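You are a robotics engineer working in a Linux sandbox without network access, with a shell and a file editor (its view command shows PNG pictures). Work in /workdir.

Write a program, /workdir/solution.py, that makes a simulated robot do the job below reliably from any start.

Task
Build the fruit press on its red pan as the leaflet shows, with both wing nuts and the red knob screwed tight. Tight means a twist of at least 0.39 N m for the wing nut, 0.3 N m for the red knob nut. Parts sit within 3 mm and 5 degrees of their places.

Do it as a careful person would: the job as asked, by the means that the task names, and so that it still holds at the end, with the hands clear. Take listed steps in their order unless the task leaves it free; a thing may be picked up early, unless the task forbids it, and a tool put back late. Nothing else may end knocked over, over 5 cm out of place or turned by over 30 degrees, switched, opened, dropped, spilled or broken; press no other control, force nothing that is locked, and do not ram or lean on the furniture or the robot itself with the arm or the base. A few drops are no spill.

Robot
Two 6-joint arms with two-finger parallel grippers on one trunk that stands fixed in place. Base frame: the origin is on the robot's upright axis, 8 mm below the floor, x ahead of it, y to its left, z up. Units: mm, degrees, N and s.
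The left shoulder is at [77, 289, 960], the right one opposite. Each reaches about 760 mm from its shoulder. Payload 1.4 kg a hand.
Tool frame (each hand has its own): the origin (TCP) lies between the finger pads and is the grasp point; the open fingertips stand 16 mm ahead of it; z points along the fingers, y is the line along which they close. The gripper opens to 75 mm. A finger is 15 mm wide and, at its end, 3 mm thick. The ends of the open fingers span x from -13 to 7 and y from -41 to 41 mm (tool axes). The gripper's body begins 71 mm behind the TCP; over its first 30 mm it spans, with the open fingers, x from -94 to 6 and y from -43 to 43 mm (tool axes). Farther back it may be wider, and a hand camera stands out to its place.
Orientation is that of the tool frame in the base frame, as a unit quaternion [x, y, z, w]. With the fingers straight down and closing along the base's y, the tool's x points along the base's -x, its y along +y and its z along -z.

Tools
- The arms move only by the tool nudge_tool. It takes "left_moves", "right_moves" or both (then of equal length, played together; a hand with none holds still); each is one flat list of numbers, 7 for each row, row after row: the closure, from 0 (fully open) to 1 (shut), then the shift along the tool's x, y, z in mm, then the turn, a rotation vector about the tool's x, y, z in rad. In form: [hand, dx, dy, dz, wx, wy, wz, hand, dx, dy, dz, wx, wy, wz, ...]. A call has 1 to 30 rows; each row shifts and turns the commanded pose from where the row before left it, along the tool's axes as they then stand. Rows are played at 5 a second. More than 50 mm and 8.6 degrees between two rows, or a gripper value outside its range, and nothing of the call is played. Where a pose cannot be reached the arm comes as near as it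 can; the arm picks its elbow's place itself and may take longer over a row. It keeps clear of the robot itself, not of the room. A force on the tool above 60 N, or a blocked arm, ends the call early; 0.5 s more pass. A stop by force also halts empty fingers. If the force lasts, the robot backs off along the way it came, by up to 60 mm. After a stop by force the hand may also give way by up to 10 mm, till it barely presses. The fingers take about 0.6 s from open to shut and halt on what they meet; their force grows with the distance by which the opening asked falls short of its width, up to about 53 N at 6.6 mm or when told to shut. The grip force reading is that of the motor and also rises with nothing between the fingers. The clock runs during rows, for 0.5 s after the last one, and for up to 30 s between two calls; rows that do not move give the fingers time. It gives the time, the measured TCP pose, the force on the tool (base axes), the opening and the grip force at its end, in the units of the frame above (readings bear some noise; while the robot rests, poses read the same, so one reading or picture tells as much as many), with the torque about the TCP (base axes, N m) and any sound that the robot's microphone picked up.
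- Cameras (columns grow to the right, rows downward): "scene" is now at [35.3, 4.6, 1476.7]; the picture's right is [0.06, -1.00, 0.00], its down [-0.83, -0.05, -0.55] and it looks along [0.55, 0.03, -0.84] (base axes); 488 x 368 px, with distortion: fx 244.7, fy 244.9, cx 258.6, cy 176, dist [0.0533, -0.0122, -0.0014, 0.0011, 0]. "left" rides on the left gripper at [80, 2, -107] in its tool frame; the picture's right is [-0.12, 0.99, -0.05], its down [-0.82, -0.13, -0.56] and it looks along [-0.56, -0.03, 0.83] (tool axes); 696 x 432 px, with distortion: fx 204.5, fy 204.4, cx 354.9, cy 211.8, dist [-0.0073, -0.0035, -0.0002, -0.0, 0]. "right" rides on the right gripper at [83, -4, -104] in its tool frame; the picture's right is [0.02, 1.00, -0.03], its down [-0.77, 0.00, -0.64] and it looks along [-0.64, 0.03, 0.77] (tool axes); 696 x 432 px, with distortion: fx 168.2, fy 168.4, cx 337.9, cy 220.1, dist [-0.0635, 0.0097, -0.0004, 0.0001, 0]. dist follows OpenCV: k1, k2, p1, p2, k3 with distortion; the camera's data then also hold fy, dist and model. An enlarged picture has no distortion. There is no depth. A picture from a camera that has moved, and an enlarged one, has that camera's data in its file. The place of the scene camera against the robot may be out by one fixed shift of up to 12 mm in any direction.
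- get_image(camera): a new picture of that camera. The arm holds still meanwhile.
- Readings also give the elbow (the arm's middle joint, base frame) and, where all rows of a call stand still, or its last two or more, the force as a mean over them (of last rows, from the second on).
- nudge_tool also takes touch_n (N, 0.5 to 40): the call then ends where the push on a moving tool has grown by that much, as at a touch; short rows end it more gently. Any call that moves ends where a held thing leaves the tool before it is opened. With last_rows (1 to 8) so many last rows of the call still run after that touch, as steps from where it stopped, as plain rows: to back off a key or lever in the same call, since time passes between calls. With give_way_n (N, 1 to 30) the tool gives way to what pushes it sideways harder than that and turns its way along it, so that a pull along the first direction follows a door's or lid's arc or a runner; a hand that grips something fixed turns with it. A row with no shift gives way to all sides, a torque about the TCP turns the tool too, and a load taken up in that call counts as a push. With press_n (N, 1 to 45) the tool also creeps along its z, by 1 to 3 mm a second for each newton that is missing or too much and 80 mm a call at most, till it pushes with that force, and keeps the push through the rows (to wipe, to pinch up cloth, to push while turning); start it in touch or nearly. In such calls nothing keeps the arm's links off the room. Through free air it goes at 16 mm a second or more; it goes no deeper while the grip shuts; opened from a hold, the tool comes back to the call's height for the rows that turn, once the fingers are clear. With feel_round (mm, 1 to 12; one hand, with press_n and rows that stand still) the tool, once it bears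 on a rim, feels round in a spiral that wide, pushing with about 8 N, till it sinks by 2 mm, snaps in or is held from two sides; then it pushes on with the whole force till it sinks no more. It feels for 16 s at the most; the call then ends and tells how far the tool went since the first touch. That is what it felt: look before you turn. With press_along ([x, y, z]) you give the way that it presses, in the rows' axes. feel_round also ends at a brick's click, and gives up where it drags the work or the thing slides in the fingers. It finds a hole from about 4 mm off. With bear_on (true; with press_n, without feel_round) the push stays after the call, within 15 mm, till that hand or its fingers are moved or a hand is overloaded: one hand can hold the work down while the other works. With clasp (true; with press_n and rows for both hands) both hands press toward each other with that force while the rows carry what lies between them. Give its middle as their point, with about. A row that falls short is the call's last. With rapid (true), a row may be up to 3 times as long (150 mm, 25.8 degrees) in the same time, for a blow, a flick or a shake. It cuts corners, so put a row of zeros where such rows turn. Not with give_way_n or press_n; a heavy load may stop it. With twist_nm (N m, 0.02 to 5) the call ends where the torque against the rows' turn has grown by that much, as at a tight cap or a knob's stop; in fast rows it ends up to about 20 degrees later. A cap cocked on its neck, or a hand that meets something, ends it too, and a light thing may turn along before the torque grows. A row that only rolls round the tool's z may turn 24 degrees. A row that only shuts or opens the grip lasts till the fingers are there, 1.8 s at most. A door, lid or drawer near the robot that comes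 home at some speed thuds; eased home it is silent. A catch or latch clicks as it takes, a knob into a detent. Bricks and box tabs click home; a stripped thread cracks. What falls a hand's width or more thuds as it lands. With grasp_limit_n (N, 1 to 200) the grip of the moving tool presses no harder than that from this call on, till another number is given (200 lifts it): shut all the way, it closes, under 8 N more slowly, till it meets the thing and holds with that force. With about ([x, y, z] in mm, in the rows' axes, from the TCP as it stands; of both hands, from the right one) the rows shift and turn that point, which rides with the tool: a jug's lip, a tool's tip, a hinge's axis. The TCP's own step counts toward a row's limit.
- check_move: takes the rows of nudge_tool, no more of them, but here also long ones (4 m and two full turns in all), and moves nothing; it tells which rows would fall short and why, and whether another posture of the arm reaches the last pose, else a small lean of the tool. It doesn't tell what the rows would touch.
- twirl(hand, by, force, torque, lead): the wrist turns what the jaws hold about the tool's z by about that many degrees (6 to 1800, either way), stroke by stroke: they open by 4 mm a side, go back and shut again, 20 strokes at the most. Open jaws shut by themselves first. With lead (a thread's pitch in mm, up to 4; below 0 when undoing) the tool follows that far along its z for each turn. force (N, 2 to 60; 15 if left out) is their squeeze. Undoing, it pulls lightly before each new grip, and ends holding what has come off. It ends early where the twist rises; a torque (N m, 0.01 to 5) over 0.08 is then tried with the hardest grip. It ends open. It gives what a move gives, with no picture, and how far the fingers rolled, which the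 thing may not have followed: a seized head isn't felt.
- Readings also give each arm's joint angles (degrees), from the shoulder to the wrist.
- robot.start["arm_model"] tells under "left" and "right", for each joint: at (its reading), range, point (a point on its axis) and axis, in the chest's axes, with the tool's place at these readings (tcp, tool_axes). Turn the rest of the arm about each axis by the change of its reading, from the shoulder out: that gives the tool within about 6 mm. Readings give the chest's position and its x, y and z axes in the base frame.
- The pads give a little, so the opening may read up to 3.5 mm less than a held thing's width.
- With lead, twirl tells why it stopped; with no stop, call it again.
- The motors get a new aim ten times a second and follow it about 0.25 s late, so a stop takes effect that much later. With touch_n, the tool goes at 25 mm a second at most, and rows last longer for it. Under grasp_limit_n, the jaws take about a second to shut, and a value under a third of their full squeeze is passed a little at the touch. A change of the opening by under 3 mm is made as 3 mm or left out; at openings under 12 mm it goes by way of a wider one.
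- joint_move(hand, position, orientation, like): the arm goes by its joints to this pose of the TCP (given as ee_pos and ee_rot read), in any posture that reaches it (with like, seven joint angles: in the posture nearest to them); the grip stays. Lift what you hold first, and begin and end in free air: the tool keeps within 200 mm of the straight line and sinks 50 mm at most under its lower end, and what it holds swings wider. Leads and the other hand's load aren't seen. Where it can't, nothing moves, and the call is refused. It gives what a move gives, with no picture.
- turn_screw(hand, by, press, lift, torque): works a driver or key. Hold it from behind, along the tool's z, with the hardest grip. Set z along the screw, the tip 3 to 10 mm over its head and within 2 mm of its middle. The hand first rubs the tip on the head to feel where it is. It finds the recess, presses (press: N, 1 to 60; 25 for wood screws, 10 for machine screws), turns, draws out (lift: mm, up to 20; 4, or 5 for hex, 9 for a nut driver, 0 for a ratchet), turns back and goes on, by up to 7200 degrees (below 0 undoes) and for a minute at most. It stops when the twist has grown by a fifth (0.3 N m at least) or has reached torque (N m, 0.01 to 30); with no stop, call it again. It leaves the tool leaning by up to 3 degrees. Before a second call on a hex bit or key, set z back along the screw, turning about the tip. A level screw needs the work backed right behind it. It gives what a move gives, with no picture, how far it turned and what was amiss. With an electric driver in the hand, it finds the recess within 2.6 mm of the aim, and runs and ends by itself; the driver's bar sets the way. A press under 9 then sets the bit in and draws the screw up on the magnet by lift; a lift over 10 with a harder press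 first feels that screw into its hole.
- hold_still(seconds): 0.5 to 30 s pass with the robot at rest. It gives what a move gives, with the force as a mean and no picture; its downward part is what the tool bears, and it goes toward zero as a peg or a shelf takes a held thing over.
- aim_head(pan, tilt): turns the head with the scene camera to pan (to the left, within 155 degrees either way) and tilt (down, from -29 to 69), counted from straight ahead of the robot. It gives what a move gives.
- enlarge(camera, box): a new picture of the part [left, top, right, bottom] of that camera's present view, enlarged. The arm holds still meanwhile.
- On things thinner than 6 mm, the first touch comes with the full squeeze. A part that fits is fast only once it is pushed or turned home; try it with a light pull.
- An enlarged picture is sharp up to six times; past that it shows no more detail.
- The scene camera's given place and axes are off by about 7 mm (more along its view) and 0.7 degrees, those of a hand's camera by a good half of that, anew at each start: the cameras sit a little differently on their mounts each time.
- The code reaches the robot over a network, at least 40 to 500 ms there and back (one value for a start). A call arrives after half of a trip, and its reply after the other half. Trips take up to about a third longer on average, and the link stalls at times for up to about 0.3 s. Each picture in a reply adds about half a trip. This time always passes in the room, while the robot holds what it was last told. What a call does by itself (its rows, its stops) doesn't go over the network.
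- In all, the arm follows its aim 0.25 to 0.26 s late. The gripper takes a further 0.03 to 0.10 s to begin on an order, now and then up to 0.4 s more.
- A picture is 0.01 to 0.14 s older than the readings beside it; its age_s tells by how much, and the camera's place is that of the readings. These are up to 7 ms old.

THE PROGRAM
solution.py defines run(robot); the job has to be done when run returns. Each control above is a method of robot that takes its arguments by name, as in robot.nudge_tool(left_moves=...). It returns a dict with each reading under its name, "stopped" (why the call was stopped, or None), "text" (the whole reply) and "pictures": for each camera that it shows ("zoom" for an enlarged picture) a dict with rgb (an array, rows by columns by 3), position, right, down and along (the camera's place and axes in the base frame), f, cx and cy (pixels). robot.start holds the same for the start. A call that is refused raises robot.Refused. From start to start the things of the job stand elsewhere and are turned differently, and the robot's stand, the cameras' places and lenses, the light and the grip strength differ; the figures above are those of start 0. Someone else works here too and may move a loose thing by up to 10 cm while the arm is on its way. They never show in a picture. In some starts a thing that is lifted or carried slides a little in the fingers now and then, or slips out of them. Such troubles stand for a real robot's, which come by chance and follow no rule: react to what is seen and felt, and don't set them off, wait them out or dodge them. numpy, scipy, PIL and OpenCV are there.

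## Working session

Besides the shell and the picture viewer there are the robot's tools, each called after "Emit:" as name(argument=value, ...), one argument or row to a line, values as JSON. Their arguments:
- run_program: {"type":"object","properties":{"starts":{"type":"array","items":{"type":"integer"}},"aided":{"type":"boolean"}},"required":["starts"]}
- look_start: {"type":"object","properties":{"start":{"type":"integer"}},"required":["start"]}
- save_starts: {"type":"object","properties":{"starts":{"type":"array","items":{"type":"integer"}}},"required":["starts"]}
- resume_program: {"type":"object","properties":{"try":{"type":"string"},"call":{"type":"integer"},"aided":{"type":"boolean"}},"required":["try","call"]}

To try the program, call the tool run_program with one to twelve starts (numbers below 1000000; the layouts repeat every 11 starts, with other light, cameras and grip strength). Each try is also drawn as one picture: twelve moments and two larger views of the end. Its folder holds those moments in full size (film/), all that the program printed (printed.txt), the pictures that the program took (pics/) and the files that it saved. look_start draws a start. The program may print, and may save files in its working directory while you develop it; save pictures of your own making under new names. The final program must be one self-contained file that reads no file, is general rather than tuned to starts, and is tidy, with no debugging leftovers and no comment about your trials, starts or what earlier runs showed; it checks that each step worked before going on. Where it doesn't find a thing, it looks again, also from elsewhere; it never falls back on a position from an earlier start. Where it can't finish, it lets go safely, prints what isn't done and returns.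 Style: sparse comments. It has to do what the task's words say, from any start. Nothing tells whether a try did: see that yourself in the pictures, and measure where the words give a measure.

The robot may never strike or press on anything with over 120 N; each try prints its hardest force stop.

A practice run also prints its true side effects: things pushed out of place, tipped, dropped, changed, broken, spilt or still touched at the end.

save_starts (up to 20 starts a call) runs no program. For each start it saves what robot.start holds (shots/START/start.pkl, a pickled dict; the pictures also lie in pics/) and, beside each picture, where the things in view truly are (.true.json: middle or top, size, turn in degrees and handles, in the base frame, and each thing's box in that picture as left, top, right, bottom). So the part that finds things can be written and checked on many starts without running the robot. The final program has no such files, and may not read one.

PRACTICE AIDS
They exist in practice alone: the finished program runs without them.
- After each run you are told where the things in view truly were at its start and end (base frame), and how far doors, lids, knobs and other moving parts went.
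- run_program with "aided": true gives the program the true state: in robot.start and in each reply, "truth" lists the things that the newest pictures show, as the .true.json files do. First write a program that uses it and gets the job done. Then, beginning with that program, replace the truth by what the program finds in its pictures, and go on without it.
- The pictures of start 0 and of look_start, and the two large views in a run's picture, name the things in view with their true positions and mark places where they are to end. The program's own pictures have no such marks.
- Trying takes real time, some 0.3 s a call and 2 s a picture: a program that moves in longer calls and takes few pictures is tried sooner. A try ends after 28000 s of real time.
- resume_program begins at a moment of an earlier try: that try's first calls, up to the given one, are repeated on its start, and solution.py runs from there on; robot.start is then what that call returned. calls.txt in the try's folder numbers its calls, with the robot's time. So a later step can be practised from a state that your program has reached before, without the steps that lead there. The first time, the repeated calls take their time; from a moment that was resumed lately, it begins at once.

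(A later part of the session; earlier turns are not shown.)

```bash
cd /workdir && wc -l src/*.py && cat src/screw.py && cat dev/hook.py
```

```text
   266 src/arm.py
   187 src/fit.py
    13 src/head.py
   394 src/job.py
   133 src/kin.py
    25 src/main.py
   464 src/plan.py
   171 src/screw.py
   144 src/shapes.py
   157 src/solid.py
   292 src/survey.py
   260 src/view.py
  2506 total


PITCH, MOST_TURNS = 1.25, 10
TIGHT = {"nut": 0.39, "knob": 0.3}
SNUG, SPARE = 0.15, 1.62


class Screwing:
    """One hand holds the pan while the other turns a nut down, stroke by stroke."""

    def __init__(self, job, thing):
        self.job, self.world, self.thing = job, job.world, thing
        self.shares = [share for arm in job.rig.arms.values() if (share := share_out(arm, job.world, thing))]
        self.arm = self.holder = None
        self.tilt = self.azimuth = 0.0
        self.span, self.idle = SPAN[thing.kind] * job.world.size, [0.0]

    def grasp(self):
        return turning_grasp(self.thing.kind, self.tilt, self.world.size)

    def tool(self):
        height = (self.world.pan.pose @ self.thing.seat.place)[2, 3]
        return upright([*self.thing.at[:2], height], self.azimuth) @ self.grasp().tool

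    def leave(self):
        """Takes both hands off the press."""
        job, arm, holder = self.job, self.arm, self.holder
        job.check(arm.glide(drawn_in(arm, raised(arm.goal, [35]))[0], 10))
        job.withdraw(arm)
        job.check(holder.glide(raised(holder.goal, 25), 10, opening=RIM_GAPE))
        job.withdraw(holder)

    def prepare(self, plan):
        """Plans a stroke for the hand that can do it best, and puts the other hand astride the pan's rim, still open."""
        options = [(plan(share.costs), share) for share in self.shares]
        options = [(sweep, share) for sweep, share in options if np.isfinite(sweep.cost)]
        if not options:
            raise Trouble(f"the arms can't both hold the pan and turn the {self.thing.kind}")
        sweep, share = min(options, key=lambda o: o[0].cost + min(o[1].cost, 50) / 4 + 10 * (o[1].holder is not self.holder))
        if share.holder is not self.holder:
            if self.holder:
                self.leave()
            self.holder, self.arm, rim = share.holder, share.holder.other, self.world.pan.pose @ share.rim
            self.job.withdraw(self.arm)
            self.holder.open_to(RIM_GAPE)
            self.job.travel(self.holder, raised(rim, 25))
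            self.job.descend(self.holder, rim, 25)
            self.arm.open_to(self.span + GAPE)
        return sweep

    def next_grip(self, sweep):
        """Where a stroke begins, and the width there; a wing nut is taken by its hub or, a quarter turn on, by its wing tips."""
        if self.thing.kind != "nut":
            return sweep.high, self.span
        quarters, rest = divmod(sweep.high + 0.08 - yaw_of(self.thing.pose), np.pi / 2)
        return sweep.high - max(rest - 0.08, 0), self.span if quarters % 2 else self.grasp().width

    def look(self):
        fit = self.job.eyes.seated(self.thing, self.thing.seat.place, ("scene", self.arm.hand))
        if fit.quality > 0.3:
            self.thing.pose = upright(fit.pose[:3, 3], yaw_of(fit.pose))
        return fit.quality > 0.3

    def go_to(self, tilt, azimuth):
        """Brings the open fingers down around the nut."""
        self.tilt, self.azimuth = tilt, azimuth
        self.job.travel(self.arm, raised(self.tool(), 28))
        self.look()
        self.job.descend(self.arm, self.tool(), 22)

    def swing(self, azimuth, rest=1, **options):
        """Swings the hand round the nut."""
        arm, angle, axis = self.arm, azimuth - self.azimuth, pose(self.thing.at)
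        self.azimuth = azimuth
        back = lambda s: axis @ upright([0, 0, 0], (s - 1) * angle) @ inv(axis) @ self.tool()
        stray = gap(arm.goal, back(0))
        arm.goal = self.tool()
        return arm.run(arm.rows(lambda s: arm.joints_for(nudged(back(s), (1 - s) * stray)), turn=0.128), rest, **options)

    def follow(self, start):
        """The shut jaws tell where the nut is and how far it has turned."""
        thing, tool = self.thing, self.arm.tool()
        across = unit(tool[:3, 1] * [1, 1, 0])
        self.azimuth += wrap(np.arctan2(-across[0], across[1]) - self.azimuth)
        self.arm.goal, angle = tool, self.azimuth - start
        shift = 0.7 * (apply(tool, PAD) - thing.at) @ across * across + UP * PITCH * angle / (2 * np.pi)
        thing.pose = nudged(thing.pose, self.gripped() * np.r_[shift, 0, 0, angle])

    def gripped(self):
        return self.arm.width > 2

    def twist(self):
        arm = self.arm
        return arm.torque[2] + np.cross(arm.tool()[:3, 3] - self.thing.at, arm.force)[2] / 1000

    def tightness(self):
        return self.twist() - np.clip(np.median(self.idle), 0, 0.2)

    def let_go(self):
        felt = self.gripped()
        self.arm.open_to(self.span + GAPE, 1)
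        if not self.look() and not felt:
            self.world.things.remove(self.thing)
            raise Trouble(f"the {self.thing.kind} is gone from its thread")

    def run_down(self):
        """Turns the nut until it begins to bind."""
        sweep = self.prepare(lambda costs: free_sweep(costs, self.thing.kind))
        self.go_to(sweep.tilt, self.next_grip(sweep)[0])
        for count in range(1, int(MOST_TURNS * 2 * np.pi / (sweep.high - sweep.low))):
            start, width = self.next_grip(sweep)
            self.job.check(self.swing(start, opening=self.span + GAPE, twist_nm=0.35))
            self.arm.trim()
            stopped = self.swing(sweep.low, 2, opening=0, twist_nm=0.25)
            self.idle.append(self.twist())
            self.follow(start)
            if stopped or self.tightness() > SNUG:
                return self.let_go()
            if abs(self.arm.width + 0.5 - width) > 3.5 or count % 6 == 0:
                self.let_go()
        raise Trouble(f"the {self.thing.kind} doesn't come to its seat")

    def bear_on(self):
        """Holds the pan and turns the nut on by small steps; tells the greatest twist that it took."""
        if self.holder.closure < 1:
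            self.holder.open_to(0, 1)
        if not 1.5 < self.holder.width < 9:
            raise Trouble("the fingers have missed the pan's rim")
        sweep, wanted = firm_sweep(self.costs, self.thing.kind, yaw_of(self.thing.pose)), TIGHT[self.thing.kind] * SPARE
        self.go_to(sweep.tilt, sweep.high)
        slipped, twist, most = self.arm.open_to(0, 2), 0.0, 0.0
        while self.gripped() and not slipped and most - 0.12 < twist < wanted and self.azimuth > sweep.low:
            slipped = self.swing(max(sweep.low, self.azimuth - np.clip((wanted - twist) / 2, 0.06, 0.16)), 3)
            twist = self.tightness()
            most = max(most, twist)
        self.follow(sweep.high)
        self.swing(self.azimuth)
        self.let_go()
        return SNUG if slipped else most

    def tighten(self):
        """Tells whether the nut got tight; where the grip yields first, less twist to spare has to do."""
        for spare in np.linspace(SPARE, 1, 6):
            twist = self.bear_on()
            if not SNUG <= twist < TIGHT[self.thing.kind] * spare:
                return twist > SNUG
        raise Trouble(f"the fingers slip on the {self.thing.kind}")

    def take_rim(self):
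        """Puts the holding fingers astride the pan's rim, still open."""
        job, holder, rim = self.job, self.holder, self.world.pan.pose @ self.rim
        job.withdraw(self.arm)
        holder.open_to(RIM_GAPE)
        job.travel(holder, raised(rim, 25))
        job.descend(holder, rim, 25)

    def run(self):
        job, holder, arm = self.job, self.holder, self.arm
        self.take_rim()
        arm.open_to(self.span + GAPE)
        for attempt in range(5):
            if attempt or self.world.proud(self.thing, self.thing.seat) > 1:
                self.run_down()
            if self.tighten() and self.world.proud(self.thing, self.thing.seat) < 3:
                break
        else:
            raise Trouble(f"the {self.thing.kind} doesn't get tight")
        job.check(arm.glide(drawn_in(arm, raised(arm.goal, [35]))[0], 10))
        job.withdraw(arm)
        job.check(holder.glide(raised(holder.goal, 25), 10, opening=RIM_GAPE))
        job.withdraw(holder)
import pickle, time, traceback, os
np.set_printoptions(precision=1, suppress=True, linewidth=220)
LOG = open('log.txt', 'w', buffering=1); T0 = time.time()
class Spy:
    def __init__(s, robot, n=0): s._r, s.start, s.Refused, s.n, s.t, s.truth = robot, robot.start, robot.Refused, n, 0, None
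    def __getattr__(s, name):
        def call(**k):
            r = getattr(s._r, name)(**k); s.n += 1; s.t = r.get('time_s', s.t); s.last = r
            if r.get('truth'): s.truth = r['truth']
            extra = [l for l in r['text'].split('\n') if not l.startswith(('time_s', 'left_', 'right_', 'chest', 'head pan', 'left joints', 'right joints', 'truth', 'stops so far'))]
            if name not in ('enlarge', 'get_image') and (r.get('stopped') or extra): log('  !!', name, r.get('stopped'), str(extra)[:300])
            return r
        return call
SPY = None
def log(*a): print(f'{SPY.n:4d} {SPY.t:5.0f} {time.time()-T0:5.0f}', *a, file=LOG)
def pg(a, b):
    g = gap(a, b); return f'{g[:3]}{np.degrees(g[3:])}'
def after(cls, name, fn):
    old = getattr(cls, name)
    def new(s, *a, **k):
        r = old(s, *a, **k); fn(s, r, *a); return r
    setattr(cls, name, new)
def vd(v): return dict(jpg=cv2.imencode('.jpg', v.rgb, [1, 93])[1], f=v.f, centre=v.centre, pose=v.pose)
def state(job):
    w, rig = job.world, job.rig; m = job.move
    return dict(n=SPY.n, scene=rig.scene, lens=rig.lens, arms={h: {k: v for k, v in a.__dict__.items() if k not in ('rig', 'palm')} for h, a in rig.arms.items()},
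        world={k: getattr(w, k) for k in ('size', 'table', 'clutter', 'flats', 'plinth', 'clearings', 'letdowns')}, homes=[t.home for t in w.things], last=job.last and job.last.thing in w.things and mv(w, job.last), things=[(t.kind, t.pose, t.seat and tuple(t.seat)) for t in w.things], grip=job.grip, spot=job.spot, bench=job.eyes.bench,
        move=m and mv(w, m))
def mv(w, m): return (m.cost, m.arm.hand, w.things.index(m.thing), tuple(m.grasp), *m[4:])
def save(job, tag=''):
    pickle.dump(state(job) | dict(backdrop=getattr(job, 'packed', None)), open(f'state{SPY.n}.pkl', 'wb')); log('STATE', SPY.n, tag)
def restore(robot, S):
    job = Job.__new__(Job); rig = job.rig = Rig.__new__(Rig); w = job.world = World(); rig.robot, rig.scene, rig.lens, rig.arms, rig.reply = robot, S['scene'], S['lens'], {}, None
    for h, d in S['arms'].items():
        a = rig.arms[h] = Arm.__new__(Arm); a.__dict__.update(d); a.rig = rig; a.palm = palm_shape(a.mount[:3, 3])
    w.__dict__.update(S['world']); w.resize(w.size)
    for k, p, s in S['things']:
        t = Thing(k, w.shapes[k], p); w.things.append(t)
        t.seat = s and min((x for g in seats(w.size) for x in g if x.kind == k), key=lambda x: norm(x.place[:3, 3] - s[1][:3, 3]))
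    m = S['move']; job.move = m and Move(m[0], rig.arms[m[1]], w.things[m[2]], Grasp(*m[3]), *m[4:]); job.grip = S['grip']; job.spot = S.get('spot'); job.eyes = Eyes(rig, w)
    m = S.get('last'); job.last = Move(m[0], rig.arms[m[1]], w.things[m[2]], Grasp(*m[3]), *m[4:]) if m else None
    job.eyes.bench = S.get('bench', job.eyes.bench)
    if S.get('backdrop') is not None: w.backdrop = tones(cv2.imdecode(S['backdrop'][0], 1)), cv2.imdecode(S['backdrop'][1], 0) > 0
    job.packed = S.get('backdrop')
    for t, h in zip(w.things, S.get('homes', [])): t.home = h
    return job
JOB = None; VIEWS = []
def keep(tag, thing, fit):
    if os.path.exists(f'look{SPY.n}_{tag}.pkl'): return
    pickle.dump(dict(views=[vd(v) for v in VIEWS], state=state(JOB), thing=JOB.world.things.index(thing), fit=tuple(fit), truth=SPY.truth), open(f'look{SPY.n}_{tag}.pkl', 'wb'))
def qual(fit): return f'q{fit.quality:.2f} s{fit.seen:.1f}'
def _look(s, r, *a): VIEWS[:] = r
after(Eyes, 'look', _look)
after(Eyes, 'survey', lambda s, r: log('survey size %.3f' % s.world.size, len(s.world.things)))
after(World, 'remember', lambda s, r, v: setattr(JOB, 'packed', (cv2.imencode('.jpg', v.rgb, [1, 97])[1], cv2.imencode('.png', np.uint8(s.backdrop[1]))[1])))
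after(Job, 'survey', lambda s, r: save(s, 'surveyed'))
after(Job, 'fill', lambda s, r, *a: save(s))
after(Screwing, 'run', lambda s, r, *a: save(s.job))
after(Job, 'recover', lambda s, r: save(s, 'recovered'))
def before(cls, name, fn):
    old = getattr(cls, name)
    def new(s, *a, **k):
        fn(s, *a); return old(s, *a, **k)
    setattr(cls, name, new)
def _trouble(s, msg):
    Exception.__init__(s, msg); log('TROUBLE', msg, [f.name for f in traceback.extract_stack()[-8:-1] if f.name != 'new']); print(SPY.n, msg[:70])
    global WOES; WOES += 1
    if WOES > MOST_WOES: raise RuntimeError('too many troubles')
WOES, MOST_WOES, SEEKING = 0, 6, [0]
Trouble.__init__ = _trouble
before(Job, 'recover', lambda s: save(s, 'to recover'))
def _seek(s, spots, views):
    if spots: log('  SEEK', np.array(spots)); pickle.dump(dict(views=[vd(v) for v in views], state=state(s), thing=0, fit=(None,) * 4, truth=SPY.truth), open(f'look{SPY.n}_seek.pkl', 'wb'))
before(Job, 'seek', _seek)
_find = World.find
def find(s, kinds, views, *a):
    n = len(s.things); t0 = time.process_time(); _find(s, kinds, views, *a); SEEKING[0] += time.process_time() - t0
    if SEEKING[0] > 420: raise RuntimeError('seeking too long')
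    if a[1] < 0.45 and kinds not in ALIKE[:3] or len(a) > 3:
        for t in s.things[n:]:
            s.things.remove(t); log('  FOUND', t.kind, t.at, 'up %.2f' % t.pose[2, 2], 'least', a[1], qual(s.pin_down(t.kind, t.pose, views))); s.things.append(t)
World.find = find
after(Eyes, 'anchor', lambda s, r, v: log('    anchor', qual(r), pg(r.pose, s.world.pan.pose)))
after(World, 'move_press', lambda s, r, p: log('    PRESS MOVED', p[:3, 3], np.degrees(yaw_of(p)).round(1)))
after(Eyes, 'in_hand', lambda s, r, a, t, v, *k: (log('    in_hand', qual(r), pg(inv(a.tool()) @ r.pose, inv(a.tool()) @ t.pose)), keep('hand', t, r)))
after(Eyes, 'standing', lambda s, r, t, *a: (log('    standing', qual(r), pg(r.pose, t.pose)), keep('stand', t, r)))
after(Eyes, 'seated', lambda s, r, t, p, *a: (log('  SEATED', t.kind, qual(r), pg(inv(s.world.pan.pose) @ r.pose, p)), keep('seat', t, r)))
after(Eyes, 'askew', lambda s, r, st: (log('  ASKEW', [pg(inv(s.world.pan.pose @ t.seat.place) @ t.pose, np.eye(4)) + str(t.seat.place[:2, 3]) for t in r]), r and print(SPY.n, 'askew', len(r)), keep('lean', s.world.pan, Fit(s.world.pan.pose, 0, 0, 1))))
after(Planner, 'next_move', lambda s, r, *a: log('MOVE', r[0].thing.kind, r[0].thing.at, r[0].arm.hand, 'direct' if r[1] else 'STAGE', f'cost {r[0].cost:.1f} tilt {np.degrees(np.arcsin(-r[0].grasp.tool[2,0])):.0f} w {r[0].grasp.width:.1f} short {r[0].short:.1f}'))
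after(Job, 'pick', lambda s, r, m: log('    gripped', m.arm.width, m.arm.miss(), m.arm.force))
after(Job, 'aim', lambda s, r, *a: log('    aimed', s.move.arm.miss(), s.move.arm.force))
after(Job, 'sink', lambda s, r, h, *a: log(f'    sink {h:.1f}', s.move.arm.miss(), s.move.arm.force, s.move.arm.width))
after(Arm, 'shake', lambda s, r, *a: log('    SHAKEN'))
def tr(name): return [(t['centre'], t.get('yaw')) for t in SPY.truth or [] if name in t['name']]
after(Screwing, '__init__', lambda s, r, *a: log('SCREW', s.thing.kind, s.arm.hand, np.degrees(free_sweep(s.costs, s.thing.kind)[1:])))
before(Screwing, 'bear_on', lambda s: log('  BEAR yaw %.0f' % np.degrees(yaw_of(s.thing.pose)), np.array(firm_sweep(s.costs, s.thing.kind, yaw_of(s.thing.pose))) * [1, 57.3, 57.3, 57.3]))
after(Job, 'descend', lambda s, r, a, *k: log('    descended', pg(a.goal, a.tool()), a.force))
after(Screwing, 'bear_on', lambda s, r: log('  BORE %.2f held' % r, s.holder.width, pg(s.holder.goal, s.holder.tool()), s.holder.force))
after(Screwing, 'swing', lambda s, r, *a: log(f'    swing {np.degrees(s.azimuth):.0f}', pg(s.arm.goal, s.arm.tool()), s.arm.force, f'tw {s.twist():.2f} w', s.arm.width, 'G', SPY.last[s.arm.hand + '_gripper_force'], 'H', gap(s.holder.goal, s.holder.tool())[[0, 1, 5]] * [1, 1, 57.3]))
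after(Screwing, 'follow', lambda s, r, *a: log('  STROKE F', pg(inv(s.world.pan.pose) @ s.thing.pose, s.thing.seat.place)))
after(Screwing, 'look', lambda s, r: log('    pan', tr('pan')))
def begin(robot, resume=None):
    global SPY, JOB
    import glob
    S = resume and pickle.load(open(resume, 'rb'))
    if not S and robot.start['time_s'] > 1:
        Q = {h: fused_joints(h, robot.start) for h in SIDE}
        A = [pickle.load(open(p, 'rb')) for p in sorted(glob.glob('/workdir/runs/*/state*.pkl'), reverse=True)]
        D = [max(np.abs(a['q'] - Q[h]).max() for h, a in S['arms'].items()) for S in A]; S = A[np.argmin(D)]
        print('state', S['n'], min(D)); assert min(D) < 0.01
    SPY = Spy(robot, S['n'] if S else 0)
    JOB = restore(SPY, S) if S else Job(SPY)
    return JOB
```

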